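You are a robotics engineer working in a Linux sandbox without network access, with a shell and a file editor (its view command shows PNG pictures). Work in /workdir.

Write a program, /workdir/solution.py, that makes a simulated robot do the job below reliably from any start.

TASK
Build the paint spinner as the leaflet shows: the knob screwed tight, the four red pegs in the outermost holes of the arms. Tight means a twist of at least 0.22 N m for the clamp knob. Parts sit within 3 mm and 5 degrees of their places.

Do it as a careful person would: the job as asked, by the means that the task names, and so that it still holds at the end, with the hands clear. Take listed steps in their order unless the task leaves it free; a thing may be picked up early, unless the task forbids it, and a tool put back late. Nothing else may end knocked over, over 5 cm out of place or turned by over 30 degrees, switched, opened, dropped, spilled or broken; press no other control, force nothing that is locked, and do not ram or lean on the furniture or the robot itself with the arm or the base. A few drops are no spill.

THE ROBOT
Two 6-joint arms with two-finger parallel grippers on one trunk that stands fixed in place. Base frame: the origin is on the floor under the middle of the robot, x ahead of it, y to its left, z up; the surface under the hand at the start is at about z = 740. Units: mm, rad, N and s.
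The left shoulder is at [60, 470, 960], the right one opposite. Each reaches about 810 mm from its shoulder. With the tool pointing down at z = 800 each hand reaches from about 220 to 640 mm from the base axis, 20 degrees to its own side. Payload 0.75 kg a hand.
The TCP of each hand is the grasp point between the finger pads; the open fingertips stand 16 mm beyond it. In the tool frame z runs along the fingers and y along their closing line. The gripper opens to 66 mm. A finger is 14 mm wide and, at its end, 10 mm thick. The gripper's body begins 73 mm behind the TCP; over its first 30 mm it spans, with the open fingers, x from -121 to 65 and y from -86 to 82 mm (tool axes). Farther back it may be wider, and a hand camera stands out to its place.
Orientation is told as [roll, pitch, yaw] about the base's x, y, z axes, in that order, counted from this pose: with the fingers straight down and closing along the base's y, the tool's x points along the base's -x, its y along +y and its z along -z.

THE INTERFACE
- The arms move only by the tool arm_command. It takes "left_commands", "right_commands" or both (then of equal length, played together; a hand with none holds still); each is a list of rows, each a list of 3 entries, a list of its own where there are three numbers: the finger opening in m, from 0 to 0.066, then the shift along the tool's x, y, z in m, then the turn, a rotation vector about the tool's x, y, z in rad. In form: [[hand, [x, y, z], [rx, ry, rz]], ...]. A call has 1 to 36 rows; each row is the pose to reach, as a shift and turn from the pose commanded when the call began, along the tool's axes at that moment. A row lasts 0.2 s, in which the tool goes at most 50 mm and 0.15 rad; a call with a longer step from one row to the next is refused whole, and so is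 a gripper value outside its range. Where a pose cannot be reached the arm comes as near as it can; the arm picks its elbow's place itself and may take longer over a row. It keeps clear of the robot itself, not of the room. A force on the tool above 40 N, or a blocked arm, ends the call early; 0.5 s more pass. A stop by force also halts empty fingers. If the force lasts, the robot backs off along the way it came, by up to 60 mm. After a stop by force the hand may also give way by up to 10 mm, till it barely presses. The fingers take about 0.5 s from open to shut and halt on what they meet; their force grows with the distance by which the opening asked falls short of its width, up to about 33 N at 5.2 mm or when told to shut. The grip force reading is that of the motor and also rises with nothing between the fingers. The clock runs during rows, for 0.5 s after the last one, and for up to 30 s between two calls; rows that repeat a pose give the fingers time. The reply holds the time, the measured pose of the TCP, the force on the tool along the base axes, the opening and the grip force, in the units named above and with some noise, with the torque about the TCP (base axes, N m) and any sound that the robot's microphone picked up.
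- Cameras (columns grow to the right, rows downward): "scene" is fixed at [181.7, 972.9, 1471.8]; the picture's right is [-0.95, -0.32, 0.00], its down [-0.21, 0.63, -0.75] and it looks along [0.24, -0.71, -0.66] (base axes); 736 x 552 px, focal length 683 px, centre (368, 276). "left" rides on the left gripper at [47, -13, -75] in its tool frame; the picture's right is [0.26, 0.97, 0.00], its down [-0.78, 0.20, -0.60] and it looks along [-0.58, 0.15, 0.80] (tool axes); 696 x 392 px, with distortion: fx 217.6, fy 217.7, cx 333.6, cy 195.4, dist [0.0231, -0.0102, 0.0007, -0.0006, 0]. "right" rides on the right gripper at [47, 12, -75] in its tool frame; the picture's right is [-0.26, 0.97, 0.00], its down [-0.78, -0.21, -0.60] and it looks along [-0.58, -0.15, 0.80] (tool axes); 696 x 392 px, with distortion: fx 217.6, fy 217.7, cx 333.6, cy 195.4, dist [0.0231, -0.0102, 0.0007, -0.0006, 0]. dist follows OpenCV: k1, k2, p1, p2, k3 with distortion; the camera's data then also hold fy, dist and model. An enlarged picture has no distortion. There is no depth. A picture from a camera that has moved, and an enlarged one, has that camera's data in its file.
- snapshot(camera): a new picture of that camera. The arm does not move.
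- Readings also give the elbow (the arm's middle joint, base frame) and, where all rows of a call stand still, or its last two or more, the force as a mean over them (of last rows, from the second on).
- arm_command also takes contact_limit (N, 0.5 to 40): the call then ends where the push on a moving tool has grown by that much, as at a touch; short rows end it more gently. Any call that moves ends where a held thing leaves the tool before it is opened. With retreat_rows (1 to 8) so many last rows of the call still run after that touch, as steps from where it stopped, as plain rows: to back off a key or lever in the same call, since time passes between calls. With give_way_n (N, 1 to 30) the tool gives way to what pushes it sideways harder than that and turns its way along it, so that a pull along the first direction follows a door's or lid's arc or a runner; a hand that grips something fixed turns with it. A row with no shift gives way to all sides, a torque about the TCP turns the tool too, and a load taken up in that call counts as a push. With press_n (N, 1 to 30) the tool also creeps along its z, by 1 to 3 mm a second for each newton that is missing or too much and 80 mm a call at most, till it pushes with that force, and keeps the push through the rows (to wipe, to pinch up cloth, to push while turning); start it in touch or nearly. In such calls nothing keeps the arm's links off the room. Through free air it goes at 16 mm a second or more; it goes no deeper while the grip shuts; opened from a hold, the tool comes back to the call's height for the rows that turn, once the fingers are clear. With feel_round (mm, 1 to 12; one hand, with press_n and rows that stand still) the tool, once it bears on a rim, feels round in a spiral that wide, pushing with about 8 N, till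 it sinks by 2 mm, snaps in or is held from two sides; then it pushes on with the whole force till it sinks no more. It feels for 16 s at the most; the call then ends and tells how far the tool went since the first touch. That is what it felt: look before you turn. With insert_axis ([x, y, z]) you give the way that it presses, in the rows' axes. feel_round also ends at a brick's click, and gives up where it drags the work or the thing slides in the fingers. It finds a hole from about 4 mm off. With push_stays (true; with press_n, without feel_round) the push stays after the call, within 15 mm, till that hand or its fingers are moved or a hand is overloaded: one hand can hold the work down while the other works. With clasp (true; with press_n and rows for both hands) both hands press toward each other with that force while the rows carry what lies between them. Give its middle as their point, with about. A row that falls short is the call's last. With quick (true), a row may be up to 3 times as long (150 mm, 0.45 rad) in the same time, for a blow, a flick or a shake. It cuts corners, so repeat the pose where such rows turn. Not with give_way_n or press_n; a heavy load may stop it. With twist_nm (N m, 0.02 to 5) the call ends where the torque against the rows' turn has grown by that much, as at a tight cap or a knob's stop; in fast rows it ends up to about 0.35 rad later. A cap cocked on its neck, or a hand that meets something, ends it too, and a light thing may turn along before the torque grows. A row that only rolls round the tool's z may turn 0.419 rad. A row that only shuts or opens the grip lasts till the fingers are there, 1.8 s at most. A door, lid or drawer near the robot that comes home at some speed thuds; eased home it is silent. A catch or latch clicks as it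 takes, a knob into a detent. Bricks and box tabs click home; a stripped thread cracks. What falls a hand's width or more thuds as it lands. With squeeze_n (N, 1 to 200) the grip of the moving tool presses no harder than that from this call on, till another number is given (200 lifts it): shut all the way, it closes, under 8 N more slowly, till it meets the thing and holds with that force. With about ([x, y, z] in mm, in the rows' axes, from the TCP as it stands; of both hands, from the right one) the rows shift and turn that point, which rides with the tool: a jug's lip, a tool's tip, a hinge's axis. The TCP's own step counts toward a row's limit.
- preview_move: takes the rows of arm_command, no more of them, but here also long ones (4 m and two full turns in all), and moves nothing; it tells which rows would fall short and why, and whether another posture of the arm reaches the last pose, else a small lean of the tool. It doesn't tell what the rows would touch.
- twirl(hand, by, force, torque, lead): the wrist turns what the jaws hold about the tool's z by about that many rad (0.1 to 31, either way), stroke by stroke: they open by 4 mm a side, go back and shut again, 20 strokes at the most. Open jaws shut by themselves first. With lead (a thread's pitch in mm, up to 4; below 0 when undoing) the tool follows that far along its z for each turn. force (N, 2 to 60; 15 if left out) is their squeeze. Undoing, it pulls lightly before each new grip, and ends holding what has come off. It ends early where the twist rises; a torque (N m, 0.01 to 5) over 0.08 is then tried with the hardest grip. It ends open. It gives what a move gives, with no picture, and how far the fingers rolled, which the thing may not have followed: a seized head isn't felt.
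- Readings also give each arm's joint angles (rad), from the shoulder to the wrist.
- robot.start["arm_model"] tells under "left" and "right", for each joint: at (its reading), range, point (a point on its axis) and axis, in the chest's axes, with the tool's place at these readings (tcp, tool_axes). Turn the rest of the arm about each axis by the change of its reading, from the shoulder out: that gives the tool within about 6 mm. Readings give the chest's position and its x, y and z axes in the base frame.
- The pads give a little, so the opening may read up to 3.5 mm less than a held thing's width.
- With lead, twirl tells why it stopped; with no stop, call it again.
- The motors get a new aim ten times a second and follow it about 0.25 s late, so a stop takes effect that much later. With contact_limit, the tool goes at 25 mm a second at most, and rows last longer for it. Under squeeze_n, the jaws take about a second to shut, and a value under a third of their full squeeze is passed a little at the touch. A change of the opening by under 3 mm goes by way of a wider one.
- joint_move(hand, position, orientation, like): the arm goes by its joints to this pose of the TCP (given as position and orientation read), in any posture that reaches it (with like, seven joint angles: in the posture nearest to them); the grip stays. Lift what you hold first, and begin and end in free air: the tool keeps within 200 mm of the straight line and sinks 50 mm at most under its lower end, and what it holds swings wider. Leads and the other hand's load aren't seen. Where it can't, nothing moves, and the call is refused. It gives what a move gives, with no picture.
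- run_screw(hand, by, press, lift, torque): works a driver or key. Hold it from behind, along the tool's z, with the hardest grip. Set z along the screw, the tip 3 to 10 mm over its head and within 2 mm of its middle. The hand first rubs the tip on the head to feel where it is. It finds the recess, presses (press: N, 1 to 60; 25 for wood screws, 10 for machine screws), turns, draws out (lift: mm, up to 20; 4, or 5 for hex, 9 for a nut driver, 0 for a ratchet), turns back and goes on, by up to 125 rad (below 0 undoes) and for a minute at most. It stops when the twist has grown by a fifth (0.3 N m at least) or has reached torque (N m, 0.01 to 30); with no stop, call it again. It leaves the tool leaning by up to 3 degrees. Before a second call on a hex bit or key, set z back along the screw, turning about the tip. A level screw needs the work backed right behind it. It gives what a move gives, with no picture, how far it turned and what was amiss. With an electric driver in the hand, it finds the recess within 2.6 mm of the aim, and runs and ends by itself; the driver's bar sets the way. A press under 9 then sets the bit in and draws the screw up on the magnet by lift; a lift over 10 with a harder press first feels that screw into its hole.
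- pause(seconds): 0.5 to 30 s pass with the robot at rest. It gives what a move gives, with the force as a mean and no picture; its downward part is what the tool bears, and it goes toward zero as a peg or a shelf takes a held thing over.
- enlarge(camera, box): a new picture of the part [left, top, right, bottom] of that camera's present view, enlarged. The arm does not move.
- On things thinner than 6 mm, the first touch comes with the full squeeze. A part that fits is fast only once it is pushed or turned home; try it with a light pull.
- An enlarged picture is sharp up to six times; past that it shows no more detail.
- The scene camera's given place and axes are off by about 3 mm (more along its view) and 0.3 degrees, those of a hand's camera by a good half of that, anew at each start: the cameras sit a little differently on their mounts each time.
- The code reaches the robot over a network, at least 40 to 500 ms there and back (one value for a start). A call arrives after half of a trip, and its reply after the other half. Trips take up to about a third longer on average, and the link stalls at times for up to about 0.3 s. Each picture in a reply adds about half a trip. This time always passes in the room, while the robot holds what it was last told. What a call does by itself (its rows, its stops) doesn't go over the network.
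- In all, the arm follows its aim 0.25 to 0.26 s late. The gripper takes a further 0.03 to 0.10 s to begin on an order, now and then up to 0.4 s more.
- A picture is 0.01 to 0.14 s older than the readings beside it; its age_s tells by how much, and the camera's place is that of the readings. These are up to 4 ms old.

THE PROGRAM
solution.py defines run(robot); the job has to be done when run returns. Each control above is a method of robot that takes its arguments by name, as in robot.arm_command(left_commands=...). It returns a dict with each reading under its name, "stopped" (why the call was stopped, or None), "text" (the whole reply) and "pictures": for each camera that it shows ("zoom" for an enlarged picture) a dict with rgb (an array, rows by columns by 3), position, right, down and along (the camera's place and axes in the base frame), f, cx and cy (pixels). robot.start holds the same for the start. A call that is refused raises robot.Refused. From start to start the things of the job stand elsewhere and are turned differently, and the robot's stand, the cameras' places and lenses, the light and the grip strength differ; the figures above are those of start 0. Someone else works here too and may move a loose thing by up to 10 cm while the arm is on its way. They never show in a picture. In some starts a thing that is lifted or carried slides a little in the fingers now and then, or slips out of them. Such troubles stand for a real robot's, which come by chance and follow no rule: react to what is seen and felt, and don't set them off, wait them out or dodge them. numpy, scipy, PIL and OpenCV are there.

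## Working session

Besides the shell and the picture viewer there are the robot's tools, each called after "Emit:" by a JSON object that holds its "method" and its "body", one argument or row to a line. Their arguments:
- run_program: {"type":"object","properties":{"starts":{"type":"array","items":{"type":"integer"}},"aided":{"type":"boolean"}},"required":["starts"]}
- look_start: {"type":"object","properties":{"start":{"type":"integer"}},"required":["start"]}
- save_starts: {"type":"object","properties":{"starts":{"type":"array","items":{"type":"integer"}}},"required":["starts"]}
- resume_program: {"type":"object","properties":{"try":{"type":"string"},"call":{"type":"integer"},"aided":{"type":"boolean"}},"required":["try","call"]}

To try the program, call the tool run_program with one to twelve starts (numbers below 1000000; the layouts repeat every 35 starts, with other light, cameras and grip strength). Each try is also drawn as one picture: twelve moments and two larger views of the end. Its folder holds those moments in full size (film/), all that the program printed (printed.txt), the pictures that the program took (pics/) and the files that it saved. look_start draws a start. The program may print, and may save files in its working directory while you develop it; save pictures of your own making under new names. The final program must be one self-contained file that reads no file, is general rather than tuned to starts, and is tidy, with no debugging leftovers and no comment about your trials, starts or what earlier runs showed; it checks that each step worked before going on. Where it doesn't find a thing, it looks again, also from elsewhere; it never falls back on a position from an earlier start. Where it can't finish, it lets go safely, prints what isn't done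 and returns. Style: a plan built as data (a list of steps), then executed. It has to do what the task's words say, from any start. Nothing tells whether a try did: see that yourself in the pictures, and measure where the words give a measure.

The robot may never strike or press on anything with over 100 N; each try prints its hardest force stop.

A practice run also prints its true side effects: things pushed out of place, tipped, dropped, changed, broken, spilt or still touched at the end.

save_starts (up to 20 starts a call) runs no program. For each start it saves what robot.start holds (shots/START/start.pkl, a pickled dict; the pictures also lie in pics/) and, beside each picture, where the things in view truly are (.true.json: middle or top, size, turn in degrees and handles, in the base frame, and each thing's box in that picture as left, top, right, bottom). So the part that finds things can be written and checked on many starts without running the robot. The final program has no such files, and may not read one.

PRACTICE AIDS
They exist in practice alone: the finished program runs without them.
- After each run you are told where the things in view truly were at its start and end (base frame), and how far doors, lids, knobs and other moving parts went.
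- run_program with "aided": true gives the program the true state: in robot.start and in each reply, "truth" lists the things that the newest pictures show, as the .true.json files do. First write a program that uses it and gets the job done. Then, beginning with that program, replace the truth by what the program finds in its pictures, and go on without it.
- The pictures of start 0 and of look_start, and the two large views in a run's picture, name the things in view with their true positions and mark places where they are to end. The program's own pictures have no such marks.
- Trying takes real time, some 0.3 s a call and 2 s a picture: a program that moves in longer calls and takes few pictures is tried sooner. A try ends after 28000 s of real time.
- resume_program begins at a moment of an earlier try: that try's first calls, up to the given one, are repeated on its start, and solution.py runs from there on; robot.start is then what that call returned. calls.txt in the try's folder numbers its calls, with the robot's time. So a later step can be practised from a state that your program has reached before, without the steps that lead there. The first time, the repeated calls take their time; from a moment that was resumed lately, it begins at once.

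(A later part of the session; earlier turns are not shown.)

```bash
cd /workdir; wc -l src/*.py; cat src/l_hands.py
```

```text
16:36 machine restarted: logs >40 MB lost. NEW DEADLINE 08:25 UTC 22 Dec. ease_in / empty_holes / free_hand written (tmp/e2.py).
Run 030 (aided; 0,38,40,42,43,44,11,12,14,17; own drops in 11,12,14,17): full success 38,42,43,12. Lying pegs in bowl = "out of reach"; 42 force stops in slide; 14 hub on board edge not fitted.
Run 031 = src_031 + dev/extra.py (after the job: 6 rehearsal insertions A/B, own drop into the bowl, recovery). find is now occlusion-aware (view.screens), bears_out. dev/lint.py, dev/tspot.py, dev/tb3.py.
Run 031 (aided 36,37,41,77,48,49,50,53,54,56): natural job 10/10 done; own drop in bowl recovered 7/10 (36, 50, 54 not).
   101 src/a_geometry.py
   192 src/b_arm.py
   104 src/c_view.py
   102 src/e_shapes.py
   132 src/f_parts.py
    95 src/g_fit.py
   117 src/h_calibration.py
    76 src/i_search.py
   254 src/j_planner.py
   232 src/k_bench.py
   330 src/l_hands.py
   386 src/m_builder.py
  2121 total


# ---------------------------------------------------------------- taking and setting parts

STEADY = (4, 4, 1.5, 0.01, 0.01, 0.05)
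IN_FINGERS = (2, 1, 1.5, 0.006, 0.04, 0.006)
BY_THE_RIM = (2, 0.3, 2, 0.02, 0.03, 0.02)
ON_ITS_SEAT = (0.5, 0.5, 4, 0.02, 0.02, 0.1)
IN_ITS_HOLE = (1, 1, 0.7, 0.02, 0.02, 0.1)
TIPPING = (0.5, 0.5, 0.5, 0.003, 0.1, 0.1)
LIGHT_GRIP = 1
BEARING_UNDER_ARMS = pose(p=(0, 0, -28))
# Ways in which a part may have moved in the fingers: a swivel and a slide toward the tips.
SLIPS = [(0, 0), (0, 4), (0, -4), (0.2, 0), (-0.2, 0), (0, 8), (0, -8), (0.45, 0), (-0.45, 0)]


def first_of(measured, assumed):
    return assumed if measured is None else measured


def sits(T, target):
    """Whether a part at T is in its place, as far as pictures tell."""
    off = inv(target) @ T
    return norm(off[:2, 3]) < 2.5 and abs(off[2, 3]) < 2.8 and angle(off[:3, 2], UP) < 0.08


def fresh_spot(misses, sight):
    """Where to try next, from the measured place of a seat; that is least sure along the line of sight."""
    grid, sight = np.array(list(itertools.product(steps(-4, 4, 0.25), repeat=2))), unit(sight[:2])

    def nearness(spots, to):
        return np.exp(-0.5 * ((spots - to) ** 2).sum(-1) / 0.8 ** 2)

    along, across = grid @ sight, grid @ (sight[::-1] * (1, -1))
    chance = np.exp(-0.5 * ((along / 1.6) ** 2 + (across / 0.9) ** 2))
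    for miss in misses:
        chance *= 1 - 0.9 * nearness(grid, miss)
    return grid[(nearness(grid[:, None], grid) @ chance).argmax()]


class Hands(Bench):
    """Takes one part at a time, keeps track of it in the fingers and sets it down."""

    def review(self, arm, near):
        """Checks that the loose things round a point are still there; tells which have moved."""
        view, moved = self.snapshot(arm), []
        if self.held:
            view.screens = [(self.held.shape, view.tool @ self.in_hand)]
        for thing in self.but(self.held):
            if thing.loose and norm(thing.at - near) < 150 + thing.shape.radius:
                shown, whole = (len(outline(v, thing.shape, thing.T, others)[0])
                                for v, others in ((view, self.screens(thing)), (view.unmasked(), ())))
                if shown > 0.5 * whole and fit([view], thing.shape, thing.T, STEADY, self.screens(thing), 5)[1] < 0.4:
                    reach = 120 + thing.shape.radius
                    area = (*(thing.at[:2] - reach), *(thing.at[:2] + reach))
                    merit, T = self.search(thing, [view], candidates([view], thing.name, area, 4))
                    if merit > SEEN and norm(T[:3, 3] - thing.at) > 6:
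                        thing.T, moved = T, moved + [thing]
        return moved

    def take(self, thing, reach):
        """Looks at a part from close by and grips it."""
        arm, grip, tool = reach.grip.arm, reach.grip, reach.tool
        on_part = inv(reach.T) @ tool
        self.travel(arm, shifted(tool, (120 if self.in_bowl(thing.at) else 75) * UP))
        arm.fingers(grip.opening, squeeze_n=200)
        if self.review(arm, thing.at):
            raise Trouble("something has been moved")
        views = []
        for height in (45, 20):
            arm.settle(shifted(tool, height * UP), 3.0, 2, 15)
            views.append(self.picture(arm, thing, apply(tool, PAD)))
            T, support = self.fit_resting(thing, views, 8)
            if support < SEEN:
                thing.lost = True
                raise Trouble(f"the {thing.name} is not where it was")
            thing.T = T
            tool = turned_like(T, on_part, tool, symmetry(thing.name))
        tool[2, 3] += max(0.0, min(self.floor(thing) - thing.at[2], 3))
        for tolerance in (3, 4, 6):
            arm.settle(shifted(tool, 6 * UP), 1.0, 4)
            arm.move(tool, 3, free=False)
            if arm.T[2, 3] - tool[2, 3] < -0.5 or norm(arm.T[:2, 3] - tool[:2, 3]) > 1.5:
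                arm.move(tool, 3, free=False)
            arm.relax()
            if norm(arm.T[:3, 3] - tool[:3, 3]) < tolerance:
                break
        else:
            raise Trouble(f"the fingers do not get round the {thing.name}")
        width = arm.fingers(0)
        self.held, self.grip, thing.loose = thing, grip, True
        self.in_hand = inv(turned_like(thing.T, grip.on_part(), tool, symmetry(thing.name))) @ thing.T
        if not self.gripping():
            self.let_go()
            thing.lost = True
            raise Trouble(f"the fingers closed to {width:.0f} mm on the {thing.name}")

    def floor(self, thing):
        """The height of the board or the table, whichever is nearer to a thing's bottom."""
        return min(BOARD_Z, TABLE_Z, key=lambda z: abs(z - thing.at[2]))

    def gripping(self):
        return max(self.grip.width - 4.5, 1.2) < self.grip.arm.width < self.grip.width + 3

    def lift(self, height=20):
        arm = self.grip.arm
        arm.move(shifted(arm.T, height * UP), 5, free=False)
        self.check_grip()

    def bring(self, goal):
        self.travel(self.grip.arm, goal)
        self.check_grip()

    def check_grip(self):
        if not self.gripping():
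            raise Trouble(f"the {self.held.name} has slipped")

    def picture(self, arm, thing, point):
        """A closeup of a small thing, or of a big one round a point."""
        if thing.shape.radius < 30:
            return self.closeup(arm, thing.skin.mean(0), thing.shape.size / 2 + 22)
        return self.closeup(arm, point, 130 if thing.name == "bowl" else 70)

    def measure_held(self, view):
        """Finds how the held part sits in the fingers; it may have slid or swivelled between the pads."""
        thing, best = self.held, (None, 0.0)
        shape, spread, reach, turn = (SHAPES["collar"], BY_THE_RIM, 2, 0.15) if thing.name == "bowl" else (
            thing.shape, IN_FINGERS, 4, 0.0)
        for swivel, slide in SLIPS:
            in_hand = pose(rot_y(swivel), PAD + (0, 0, slide)) @ pose(p=-PAD) @ self.in_hand
            thing.T = view.tool @ in_hand
            T, support = fit([view], shape, thing.T, spread, self.screens(thing), reach, turn, inv(in_hand) @ pose(p=PAD))
            best = (T, support) if support > best[1] + 0.05 else best
            if best[1] > 0.68:
                break
        if best[1] < SEEN or not self.gripping():
            raise Trouble(f"the {thing.name} is not seen in the fingers")
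        thing.T, self.in_hand = best[0], inv(view.tool) @ best[0]
        view.screens = [(thing.shape, thing.T)]

    def lower(self, tool, free, push):
        """Lowers the hand in short steps to a pose and a little beyond, or till it bears on something.
        Above the height free nothing is in the way."""
        arm = self.grip.arm
        for height in steps(-push, arm.T[2, 3] - tool[2, 3], 3.0)[-2::-1]:
            arm.move(shifted(tool, height * UP), 3, free=height > free)
            if arm.T[2, 3] - tool[2, 3] - height > 2.5 and height < free:
                break

    def let_go(self):
        arm, thing = self.grip.arm, self.held
        thing.T, self.held = arm.T @ self.in_hand, None
        arm.relax()
        arm.fingers(self.grip.opening)
        arm.move(shifted(arm.T, 45 * UP), 8, free=False)

    def stand(self, reach):
        """Stands the held part on the board."""
        arm, thing = self.grip.arm, self.held
        self.bring(shifted(reach.tool, 50 * UP))
        if self.review(arm, reach.T[:3, 3]):
            raise Trouble("something has been moved")
        arm.move(shifted(reach.tool, 15 * UP), 10)
        self.measure_held(self.held_picture())
        tool = turned_like(reach.T, inv(self.in_hand), reach.tool, symmetry(thing.name))
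        arm.settle(shifted(tool, 6 * UP), 1.5, 2)
        self.lower(tool, 3, 3)
        self.let_go()
        self.check_resting(thing, self.picture(arm, thing, apply(tool, PAD)))

    def check_resting(self, thing, view):
        """Measures where a thing that was let go has come to rest."""
        T, support = self.fit_resting(thing, [view], 10)
        if support > SEEN:
            thing.T = T
        else:
            self.find(thing)

    def locate(self, seat, views, reach=5.0, turn=0.06, doubt=4.0):
        """Measures a seat by the part that carries it; gives its pose, or None if it is not seen.
        The spinner as a whole is taken to have shifted and turned as that part has."""
        parent, pivot = self.named(seat.on), pose(p=seat.at)
        spins = parent.name in ROTOR
        tilt = 0.012 if spins and seat.part != "peg" else 0.003
        spread = (doubt, doubt, 1.2 if spins else 0.7, tilt, tilt, 0.1)
        shape, screens = SHAPES[seat.sight or seat.on], self.screens(parent)
        T, support = fit(views, shape, parent.T, spread, screens, reach, turn * spins)
        if support < 0.85 and len(views) > 1:
            alone = fit(views[-1:], shape, parent.T, spread, screens, 6, turn * spins)
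            T, support = alone if alone[1] > support + 0.1 else (T, support)
        if support < SEEN:
            return None
        axis, moved = pose(p=parent.at), np.r_[T[:2, 3] - parent.at[:2], 0]
        spin = axis @ pose(rot_z(rotvec(inv(parent.T) @ T)[2])) @ inv(axis)
        for thing in self.things:
            if thing.name in HOLDS and not thing.loose:
                thing.T = shifted(spin @ thing.T if thing.name in ROTOR else thing.T, moved)
        return T @ pivot

    def line_up(self, seat, tool, turn):
        """Brings the held part over its seat and measures both; gives the seat's pose and the tool's for it."""
        arm, thing = self.grip.arm, self.held
        over, views, target = (seat.depth + 13) * UP, [], self.place_of(seat)
        if thing.name == "bowl":
            self.bring(shifted(tool, over + 20 * UP))
        else:
            aside = [(cost, shifted(tool, over) @ pose(p=(-15, y * arm.sign, -30))) for cost, y in ((3, 0), (0, 38), (1, -38))]
            self.bring(min(aside, key=lambda option: option[0] + arm.strain(option[1]))[1])
            views = [self.closeup(arm, target[:3, 3], 20 if seat.sight else 45)]
            views[0].screens = [(thing.shape, arm.T @ self.in_hand)]
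            target = self.locate(seat, views, 7, 0.8 if seat.on == "hub" else 0.15)
            if target is None:
                target = self.locate(seat, views, 7, 0.8)
            if target is None:
                raise Trouble(f"the {seat.on} is not seen")
        self.measure_held(self.held_picture())
        tool = turned_like(target @ turn, inv(self.in_hand), tool, symmetry(thing.name))
        arm.move(shifted(tool, over + 20 * UP), 12)
        for _ in range(3):
            arm.settle(shifted(tool, over), 1.5, 2, 6)
            view = self.held_picture()
            self.measure_held(view)
            target = first_of(self.locate(seat, views + [view], 2 if views else 6), target)
            before, tool = tool, turned_like(target @ turn, inv(self.in_hand), tool, symmetry(thing.name))
            if norm(tool[:3, 3] - before[:3, 3]) < 5:
                break
        return target, tool

    def work_in(self, seat, target, tool, misses):
        """Lowers the held part on its seat, and tells whether it sits.  Where it bears short of it, it is lifted a
        little and tried close by: at a fresh spot if it has missed, round about if it has entered and catches."""
        arm, caught = self.grip.arm, None
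        for peck in range(9):
            if caught is None:
                aim = shifted(tool, np.r_[fresh_spot(misses, target[:3, 3] - apply(tool, arm.mount[:3, 3])), 0])
                arm.settle(shifted(aim, (seat.depth + 3) * UP), 0.6, 4, 4)
            else:
                aim = shifted(tool, caught * (1, 1, 0) + 1.8 * rot_z(2.4 * peck)[:, 0])
                arm.move(shifted(aim, (caught[2] + 2.5) * UP), 3, free=False)
            self.lower(aim, seat.depth + 1, 3)
            off = arm.T[:3, 3] - tool[:3, 3]
            if off[2] < 2.8:
                misses.append(off[:2])
                break
            if off[2] > seat.depth - 3.5:
                misses.append(off[:2])
                caught = None
            elif caught is None or off[2] < caught[2] - 2:
                caught = off
        view = self.held_picture()
        self.measure_held(view)
        return sits(self.held.T, self.recheck(seat, view, target))

    def ease_in(self, seat, target, tool, misses):
        """Lowers the held peg into its hole by sight, and tells whether it is in.  It must not bear on the
        arm: the rotor tips at a touch, and in falling back it throws out the other pegs."""
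        arm, peg, bar = self.grip.arm, self.held, self.named(seat.on)
        at_rest, outward = target @ inv(pose(p=seat.at)), unit((target[:3, :3] @ seat.at)[:2])
        spot = fresh_spot(misses, target[:3, 3] - apply(tool, arm.mount[:3, 3])) + 0.3 * outward
        arm.settle(shifted(tool, np.r_[spot, seat.depth + 3]), 0.8, 3, 4)
        arm.fingers(0, squeeze_n=LIGHT_GRIP)
        for slack in np.linspace(1.1, 2.2, 20):
            view = self.held_picture()
            peg.T = view.tool @ self.in_hand
            clear = peg.at[2] - apply(at_rest, seat.at)[2] > seat.depth + 1.5
            if clear:
                self.measure_held(view)
            view.screens = [(peg.shape, peg.T)]
            T, support = fit([view], bar.shape, at_rest, TIPPING, self.screens(bar), 2, 0.0, BEARING_UNDER_ARMS)
            at_rest = T if clear else at_rest
            off, dip = peg.at - apply(T, seat.at), (apply(at_rest, seat.at) - apply(T, seat.at))[2]
            if support < SEEN or dip > slack and off[2] > seat.depth - 2.5:
                misses.append(off[:2] - 0.3 * outward)
                break
            if off[2] > seat.depth:
                miss = spot - off[:2]
                step = np.r_[miss, -2.5 * (norm(miss) < slack and abs(miss @ outward) < slack - 0.5)]
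            elif abs(dip) > slack:
                step = np.clip(dip, -2, 2) * np.r_[-0.7 * outward, 1]
            elif off[2] > 2.8:
                step = -min(2.8, off[2] - 1.5) * UP
            else:
                return True
            arm.move(shifted(arm.T, step), 1.5)
        arm.fingers(0, squeeze_n=4)
        arm.move(shifted(arm.T, (seat.depth + 6 + dip - off[2]) * UP), 1.5, free=False)
        arm.fingers(0, squeeze_n=200)
        return False

    def seat(self, seat, reach):
        """Lines the held part up over its seat by sight, lowers it on and lets go."""
        arm, thing, tool, misses = self.grip.arm, self.held, reach.tool, []
        turn = pose((inv(self.named(seat.on).T) @ reach.T)[:3, :3])
        for _ in range(4):
            target, tool = self.line_up(seat, tool, turn)
            if (self.ease_in if thing.name == "peg" else self.work_in)(seat, target, tool, misses):
                break
            self.lift(max(0.0, tool[2, 3] + seat.depth + 10 - arm.T[2, 3]))
        else:
            raise Trouble(f"the {thing.name} does not go on")
        self.let_go()
        self.check_seated(arm, thing, seat, target)

    def recheck(self, seat, view, target):
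        """A seat's pose now; those on the rotor give way at a touch."""
        return first_of(self.locate(seat, [view], 2, doubt=1.0), target) if seat.on in ROTOR else target

    def held_picture(self):
        arm, thing = self.grip.arm, self.held
        return self.closeup(arm, apply(arm.T @ self.in_hand, 10 * UP), 50 if thing.shape.radius > 30 else 36)

    def seen_on(self, seat, thing, view, target):
        """Whether a view shows a part on its seat; if so, it counts as a part of the spinner from now on."""
        spread = {"bowl": STEADY, "peg": IN_ITS_HOLE}.get(thing.name, ON_ITS_SEAT)
        guess = turned_like(target, np.eye(4), thing.T, 0.0)
        T, support = fit([view], thing.shape, guess, spread, self.screens(thing), 2, 0.8 if thing.name == "hub" else 0.0)
        if support < SEEN or not sits(T, target) or thing.name == "peg" and (support < 0.52 or view.redness(T) < 0.5):
            return False
        thing.T, thing.loose, thing.lost = turned_like(self.place_of(seat), np.eye(4), T, 0.0), False, False
        return True

    def place_of(self, seat):
        return self.named(seat.on).T @ pose(p=seat.at)

    def check_seated(self, arm, thing, seat, target):
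        """Looks whether a part that was let go sits in its place."""
        view = self.closeup(arm, target[:3, 3] + 10 * UP, 130 if thing.name == "bowl" else 50)
        if not self.seen_on(seat, thing, view, self.recheck(seat, view, target)):
            thing.lost = thing.loose
            raise Trouble(f"the {thing.name} is not in its place")
```

```bash
cd /workdir; cat src/m_builder.py
```

```text
# ---------------------------------------------------------------- the steps

TIGHT = 0.35
STROKE = 2.4


@dataclasses.dataclass(frozen=True)
class Seat:
    """A part's place: on which part and where in that one's axes, how far above it the two
    first meet, the ways it may be turned, and what is to be seen of that part if not all of it."""
    part: str
    on: str
    at: tuple
    depth: float
    yaws: tuple = (0.0,)
    sight: str = ""


class Builder(Hands):
    """The steps of the job.  One hand works on the spinner; the other passes it parts and holds the arms still."""

    def __init__(self, robot):
        super().__init__(robot)
        self.worker, self.coming = None, []

    def carry(self, thing, pick, put):
        self.take(thing, pick)
        self.lift()
        self.stand(put)

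    def put_aside(self, thing, keep_out, depth=0):
        """Moves a loose part out of the way, to where the working hand can take it later."""
        onward = {grip: cost for grip, cost in any_grip(thing.name, [self.worker]).items() if cost < 0.3}
        _, pick, put = stopover(thing, onward, self.arms, self.but(thing), [] if thing.name == "bowl" else self.coming,
                                keep_out, HANDOVER * (1, self.worker.sign))
        if not pick.grip or pick.blockers and depth > 1:
            raise Trouble(f"the {thing.name} cannot be put aside")
        if pick.blockers:
            self.clear_for(pick, keep_out, depth + 1)
            self.put_aside(thing, keep_out, depth + 1)
        else:
            self.carry(thing, pick, put)

    def clear_for(self, pick, keep_out=(), depth=0):
        for thing in pick.blockers:
            self.put_aside(thing, [*keep_out, hand_points(pick.grip.arm, pick.tool, pick.grip.opening)], depth)

    def make_room(self):
        """Has the foot stand where both hands reach it, with room round it for the bowl."""
        self.find_lost()
        foot = self.named("foot")
        self.worker = min(self.arms, key=lambda arm: norm(SHOULDER[arm.side] - self.named("bowl").at))
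        site, blockers = choose_site(foot, self.worker, self.but(foot))
        self.coming = [Thing("bowl", shifted(site, 22 * UP))]
        fixed = [thing for thing in self.things if not thing.loose] + self.coming
        blockers += [thing for thing in self.but(foot, self.named("bowl"), *blockers)
                     if thing.loose and plan_gap(site[:3, 3], thing.skin) < 260
                     and cheapest(thing.T, any_grip(thing.name, self.arms), fixed, True).cost > 2.5]
        for thing in sorted(blockers, key=lambda thing: -thing.shape.size):
            self.put_aside(thing, [np.vstack([foot.skin, apply(site, foot.shape.skin)])])
        if norm(site[:2, 3] - foot.at[:2]) > 1:
            self.slide(foot, site[:3, 3])
        else:
            self.find(foot)
        if norm(site[:2, 3] - foot.at[:2]) > 15:
            raise Trouble("the foot is not where it should be")
        foot.T, foot.loose = upright(*foot.at[:2], BOARD_Z), False

    def slide(self, foot, site):
        """Draws the foot over the board by its boss, without bearing down on it."""
        way = np.r_[site[:2] - foot.at[:2], 0]
        pick = cheapest(foot.T, any_grip("foot", self.arms), self.but(foot), way=way)
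        if not pick.grip:
            raise Trouble("the foot is out of reach")
        self.clear_for(pick, [np.vstack([foot.skin, foot.skin + way])])
        self.take(foot, pick)
        arm = pick.grip.arm
        goal = arm.T[:3, 3] + np.r_[site[:2] - foot.at[:2], 0]
        for _ in range(int(norm(way) / 10) + 12):
            short = np.r_[goal[:2] - arm.T[:2, 3], 0]
            if norm(short) < 6:
                break
            ease = np.clip(0.25 * (arm.force[2] + 3), -2, 4) * (arm.T[2, 3] < goal[2] + 4)
            arm.nudge(min(norm(short), 10) * unit(short) + ease * UP)
        self.let_go()
        self.check_resting(foot, self.picture(arm, foot, foot.at))

    def ways_onto(self, seat):
        """The grips that can hold a part on its seat, each with the best way to do so."""
        parent = self.named(seat.on)
        others = [thing for thing in self.but(parent) if thing.name != seat.part or not thing.loose]
        goals = [parent.T @ upright(*seat.at, yaw) for yaw in seat.yaws]
        if seat.part == "peg":
            hole = goals[0][:3, 3]
            ends = seatings("peg", goals, [self.worker], others, functools.partial(peg_sight, hole, unit(hole - parent.at)))
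        else:
            ends = seatings(seat.part, goals, self.arms, others)
        if not ends:
            raise Trouble(f"no hand reaches the place of the {seat.part}")
        return ends

    def next_move(self, seat, offers):
        """Which part to pick up for a seat and how, and where to stand it first if no one grip serves at both ends.
        What has fallen into the bowl comes first, while there is most room for the fingers."""
        picks = {thing: cheapest(thing.T, offers, self.but(thing), True)
                 for thing in self.things if thing.name == seat.part and thing.loose}
        site = self.named(seat.on).at
        for thing in sorted(picks, key=lambda thing: (thing.at[2] < BOARD_Z + 20, picks[thing].cost, norm(thing.at - site))):
            if picks[thing].cost > min(offers.values()) + MOVE_COST:
                cost, first, stop = stopover(thing, offers, self.arms, self.but(thing))
                if cost + MOVE_COST < picks[thing].cost:
                    return thing, first, stop
            if picks[thing].grip:
                return thing, picks[thing], None
        raise Trouble(f"the {seat.part} is out of reach")

    def uncover(self, name):
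        """If such a part has fallen into the bowl, turns the crossed arms till a hand can get down to it."""
        under = [thing for thing in self.things if thing.name == name and self.in_bowl(thing.at) and thing.at[2] < BOARD_Z + 50]
        rotor = [thing for thing in self.things if thing.name in ROTOR and not thing.loose]
        for thing in under if self.named("orange arm") in rotor else ():
            for _ in range(6):
                turn = best_turn(thing, self.arms, self.but(thing, *rotor), rotor)
                if turn is None:
                    break
                if abs(turn) < 0.01:
                    return
                self.push_rotor(np.clip(turn, -0.9, 0.9), rotor)

    def push_rotor(self, turn, rotor):
        """Turns the rotor by pushing on the side of an arm with the shut fingertips."""
        arm, axis, way = self.worker, self.named("blue arm").T, np.sign(turn)
        paths = [[axis @ pose(rot_z(k * np.pi / 2 + a)) @ tool_pose((58, -14.4 * way, 8.5), yaw) @ pose(p=-PAD)
                  for a in np.linspace(-0.17 * way, turn, int(abs(turn) / 0.035) + 6)] for k in range(4) for yaw in (0, np.pi)]
        path = min(paths, key=lambda path: max(arm.strain(T) for T in path[::3] + path[-1:]))
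        self.travel(arm, shifted(path[0], 70 * UP))
        arm.fingers(0, squeeze_n=200)
        arm.settle(shifted(path[0], 14 * UP), 1.5, 3)
        arm.settle(path[0], 1.5, 3, 4)
        arm.follow(path)
        arm.move(path[-5], 3)
        arm.move(shifted(arm.T, 60 * UP), 10)
        for thing in rotor:
            thing.T = axis @ pose(rot_z(turn)) @ inv(axis) @ thing.T
        self.look_at_rotor()

    def fit_part(self, seat):
        """Brings a part to its seat."""
        self.find_lost()
        for _ in range(8):
            self.uncover(seat.part)
            ends = self.ways_onto(seat)
            thing, pick, stop = self.next_move(seat, {grip: end.cost for grip, end in ends.items()})
            if sits(thing.T, self.place_of(seat)):
                thing.T, thing.loose = turned_like(self.place_of(seat), np.eye(4), thing.T, 0.0), False
            elif pick.blockers:
                self.clear_for(pick)
            elif stop:
                self.carry(thing, pick, stop)
            else:
                self.take(thing, pick)
                self.lift()
                self.seat(seat, ends[pick.grip])
            if not thing.loose:
                self.coming = []
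                return
        raise Trouble(f"the {seat.part} could not be brought to its place")

    def empty_holes(self, seats):
        """Looks at each hole, from several sides if need be, and for any peg that has come out;
        gives the seats that are empty or, before those, any at which a peg stands askew."""
        middle, unseen, empty, views = self.named("hub").at + 45 * UP, list(seats), [], []
        unsure = [thing for thing in self.things if thing.name == "peg" and (thing.lost or thing.at[2] > middle[2] - 25)]
        while unseen and len(views) < 4:
            views += self.lookout(middle, views, [self.worker]) or [self.snapshot(self.worker)]
            view = self.closeup(self.worker, middle, 115)
            if self.locate(KNOB_HOME, [view], turn=0.8) is None:
                continue
            for seat in [seat for seat in unseen if view.shows(apply(self.place_of(seat), [20 * UP]))[0]]:
                place = self.place_of(seat)
                if view.redness(place) < 0.2:
                    unseen.remove(seat)
                    empty.append(seat)
                elif unsure:
                    peg = min(unsure, key=lambda peg: norm(peg.at - place[:3, 3]))
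                    near = self.closeup(self.worker, apply(place, 15 * UP), 50)
                    if self.seen_on(seat, peg, near, self.recheck(seat, near, place)):
                        unseen.remove(seat)
                        unsure.remove(peg)
        for peg in unsure:
            peg.loose = peg.lost = True
        self.find_lost()
        blocked = [seat for seat in unseen for peg in unsure if norm(peg.at - self.place_of(seat)[:3, 3]) < 30]
        if unseen and not blocked + empty:
            raise Trouble("not all the holes can be made out")
        return blocked or empty

    def fit_pegs(self, seats):
        """Fills the holes, the most awkward first, till a look shows a peg in each."""
        for _ in range(10):
            empty = self.empty_holes(seats)
            if not empty:
                return
            self.fit_part(max(empty, key=lambda seat: min(end.cost for end in self.ways_onto(seat).values())))
        raise Trouble("the pegs do not stay in")

    def look_at_rotor(self):
        """Measures how the crossed arms stand; they turn freely."""
        arm, hub = self.worker, self.named("hub")
        self.travel(arm, self.over_knob(0.0, 135))
        arm.fingers(WIDE_OPEN)
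        if self.locate(KNOB_HOME, [self.closeup(arm, hub.at + 40 * UP, 115)], turn=0.8) is None:
            raise Trouble("the arms are not seen")

    def over_knob(self, roll, height):
        """The working hand straight over the hub, its wrist rolled by this much."""
        at = self.named("hub").at
        return tool_pose(at + height * UP, heading(at - SHOULDER[self.worker.side]) - roll)

    def brake_pose(self):
        """Where the other hand, astride the bowl's wall, stands in the way of the arms, and the way outward
        from there; None if an arm is where the finger has to go."""
        arm, bowl, options = self.worker.partner, self.named("bowl"), []
        home = heading(SHOULDER[arm.side] - bowl.at)
        for turn, way in itertools.product(np.arange(-0.6, 0.61, 0.075), (-1, 1)):
            tip = apply(bowl.T, 48 * UP) + 84 * rot_z(home + turn)[:, 0]
            T = tool_pose(tip, home + turn + np.pi, 0.67) @ pose(rot_z(way * np.pi / 2)) @ pose(p=(-2.5, -way * 33, -16))
            points = hand_points(arm, T, WIDE_OPEN)
            room = min(self.named(name).gap(points) for name in ("blue arm", "orange arm"))
            options.append((arm.strain(T) + turn ** 2 + (8 / max(room, 0.1)) ** 2 + (way == arm.sign), T, rot_z(home + turn)[:, 0]))
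        cost, T, out = min(options, key=lambda option: option[0])
        return (T, out) if cost < 12 else None

    def reach_knob(self, roll):
        """Puts the open fingers round the knob; gives the hand's pose."""
        arm = self.worker
        arm.move(self.over_knob(roll, 110))
        self.locate(KNOB_HOME, [self.closeup(arm, self.named("knob").at, 60)])
        arm.fingers(46)
        arm.settle(self.over_knob(roll, 66), speed=6)
        return self.over_knob(roll, 66)

    def leave_knob(self):
        self.worker.fingers(50, squeeze_n=200)
        self.worker.move(shifted(self.worker.T, 60 * UP), 10, free=False)

    def make_way_for_brake(self):
        """Turns the rotor by its knob till the other hand can get between the arms."""
        for _ in range(4):
            self.look_at_rotor()
            found = self.brake_pose()
            if found:
                return found
            self.reach_knob(-0.3)
            self.worker.fingers(0, squeeze_n=15)
            self.roll(0.6, 0.04, 3.0)
            self.leave_knob()
        raise Trouble("the other hand cannot reach the arms")

    def roll(self, by, step, sink=0.0, **options):
        """Rolls the working hand about its own axis; gives how far it went."""
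        arm, count = self.worker, int(abs(by) / step) + 1
        before = arm.q[5]
        arm.send([[arm.opening / 1000, [0, 0, sink * s / 1000], [0, 0, by * s]] for s in np.arange(1, count + 1) / count], **options)
        return arm.q[5] - before

    def tighten(self):
        """Screws the knob home in strokes while the other hand stops the arms, then pulls it tight."""
        arm, helper, knob, hub = self.worker, self.worker.partner, self.named("knob"), self.named("hub")
        brake, out = self.make_way_for_brake()
        centre = self.reach_knob(np.clip(wrap(heading(hub.at - SHOULDER[arm.side]) - heading(-out)), -0.9, 0.9) - STROKE / 2)
        helper.fingers(WIDE_OPEN)
        self.travel(helper, shifted(brake, 90 * UP + 150 * out), alone=False)
        helper.move(shifted(brake, 90 * UP + 30 * out), 15)
        helper.settle(shifted(brake, 40 * UP), tries=2)
        helper.settle(brake, 1.0, 3, 5)
        helper.relax()
        try:
            self.screw(centre, brake)
        finally:
            self.leave_knob()
            helper.move(shifted(brake, 60 * UP), 8, free=False)
            helper.move(shifted(brake, 90 * UP + 150 * out), 15)
        knob.T = self.place_of(KNOB_HOME)
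        self.look_at_rotor()
        arm.move(self.over_knob(0.0, 95), 15)
        self.check_seated(arm, knob, KNOB_HOME, knob.T)

    def screw(self, centre, brake):
        arm, helper = self.worker, self.worker.partner
        first = arm.joints(centre)[5]

        def regrip(squeeze):
            arm.fingers(46)
            self.roll(first - arm.q[5], 0.4)
            if norm(arm.T[:3, 3] - centre[:3, 3]) > 1.0:
                arm.settle(centre, tries=3)
                arm.relax()
            if abs(helper.T[2, 3] - brake[2, 3]) > 2:
                helper.nudge(0.5 * (brake[2, 3] - helper.T[2, 3]) * UP)
            arm.fingers(0, squeeze_n=squeeze)
            if abs(arm.width - 33) > 4:
                raise Trouble("the knob is not between the fingers")

        short = 0
        for stroke in range(26):
            regrip(15)
            sink = 3.0 if stroke < 2 else 0.0
            short = short + 1 if self.roll(STROKE, 0.25, sink, twist_nm=0.2) < 1.0 else 0
            if short == 2:
                break
        else:
            raise Trouble("the knob does not come home")
        firm = 0
        for _ in range(6):
            regrip(200)
            self.roll(1.0, 0.03, twist_nm=TIGHT)
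            firm = firm + 1 if "torque" in (arm.stopped or "") else 0
            if firm == 2:
                return
        raise Trouble("the knob does not get tight")

    def withdraw(self):
        for arm in self.arms:
            self.park(arm)

    def free_hand(self):
        """Sets down what is still in the fingers; where it comes to rest has to be seen."""
        if not self.held:
            return
        thing, arm = self.held, self.grip.arm
        thing.lost = True
        if arm.fingers(0, squeeze_n=200) < 1.2:
            thing.T, self.held = arm.T @ self.in_hand, None
            arm.move(shifted(arm.T, 30 * UP), 10)
            return
        tool = turned_like(thing.T, inv(self.in_hand), arm.T, 0.0)
        if arm.T[2, 3] > tool[2, 3] + 30 or not thing.on_bench:
            arm.move(shifted(arm.T, 40 * UP), 3, free=False)
            tool = stopover(thing, any_grip(thing.name, self.arms), self.arms, self.but(thing), held=self.grip)[2].tool
            if tool is None:
                raise Trouble(f"there is no room to set the {thing.name} down")
            self.travel(arm, shifted(tool, 50 * UP), sag=30)
        self.lower(tool, 40, 3)
        self.let_go()

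    def give_up(self):
        """Leaves the bench safe: nothing in the fingers and the hands away."""
        for action in (self.free_hand, self.withdraw):
            with contextlib.suppress(Trouble, self.robot.Refused):
                action()


KNOB_HOME = Seat("knob", "orange arm", (0, 0, 12), 0)
PLAN = [
    ("find the parts", Builder.survey),
    ("stand the foot within reach", Builder.make_room),
    ("put the bowl on the foot", Builder.fit_part, Seat("bowl", "foot", (0, 0, 22), 14)),
    ("put the bearing on the spindle", Builder.fit_part, Seat("bearing", "foot", (0, 0, 36), 26, sight="spindle")),
    ("put the hub on the bearing", Builder.fit_part, Seat("hub", "foot", (0, 0, 40), 22, sight="spindle")),
    ("lay the blue arm on the hub", Builder.fit_part, Seat("blue arm", "hub", (0, 0, 30), 23, (0, np.pi / 2))),
    ("lay the orange arm across it", Builder.fit_part, Seat("orange arm", "blue arm", (0, 0, 0), 17, (np.pi / 2,))),
    ("set the knob on the stud", Builder.fit_part, Seat("knob", "orange arm", (0, 0, 19), 4)),
    ("screw the knob tight", Builder.tighten),
    ("put the pegs in the outermost holes", Builder.fit_pegs,
     [Seat("peg", arm, (x, 0, 1), 11) for arm in ("blue arm", "orange arm") for x in (-92, 92)]),
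    ("take the hands away", Builder.withdraw),
]


def run(robot):
    builder = Builder(robot)
    for number, (title, action, *details) in enumerate(PLAN):
        for _ in range(8):
            try:
                builder.free_hand()
                action(builder, *details)
                break
            except (Trouble, robot.Refused) as trouble:
                print(f"{title}: {trouble}")
        else:
            builder.give_up()
            print("not done:", "; ".join(step[0] for step in PLAN[number:]))
            return
```

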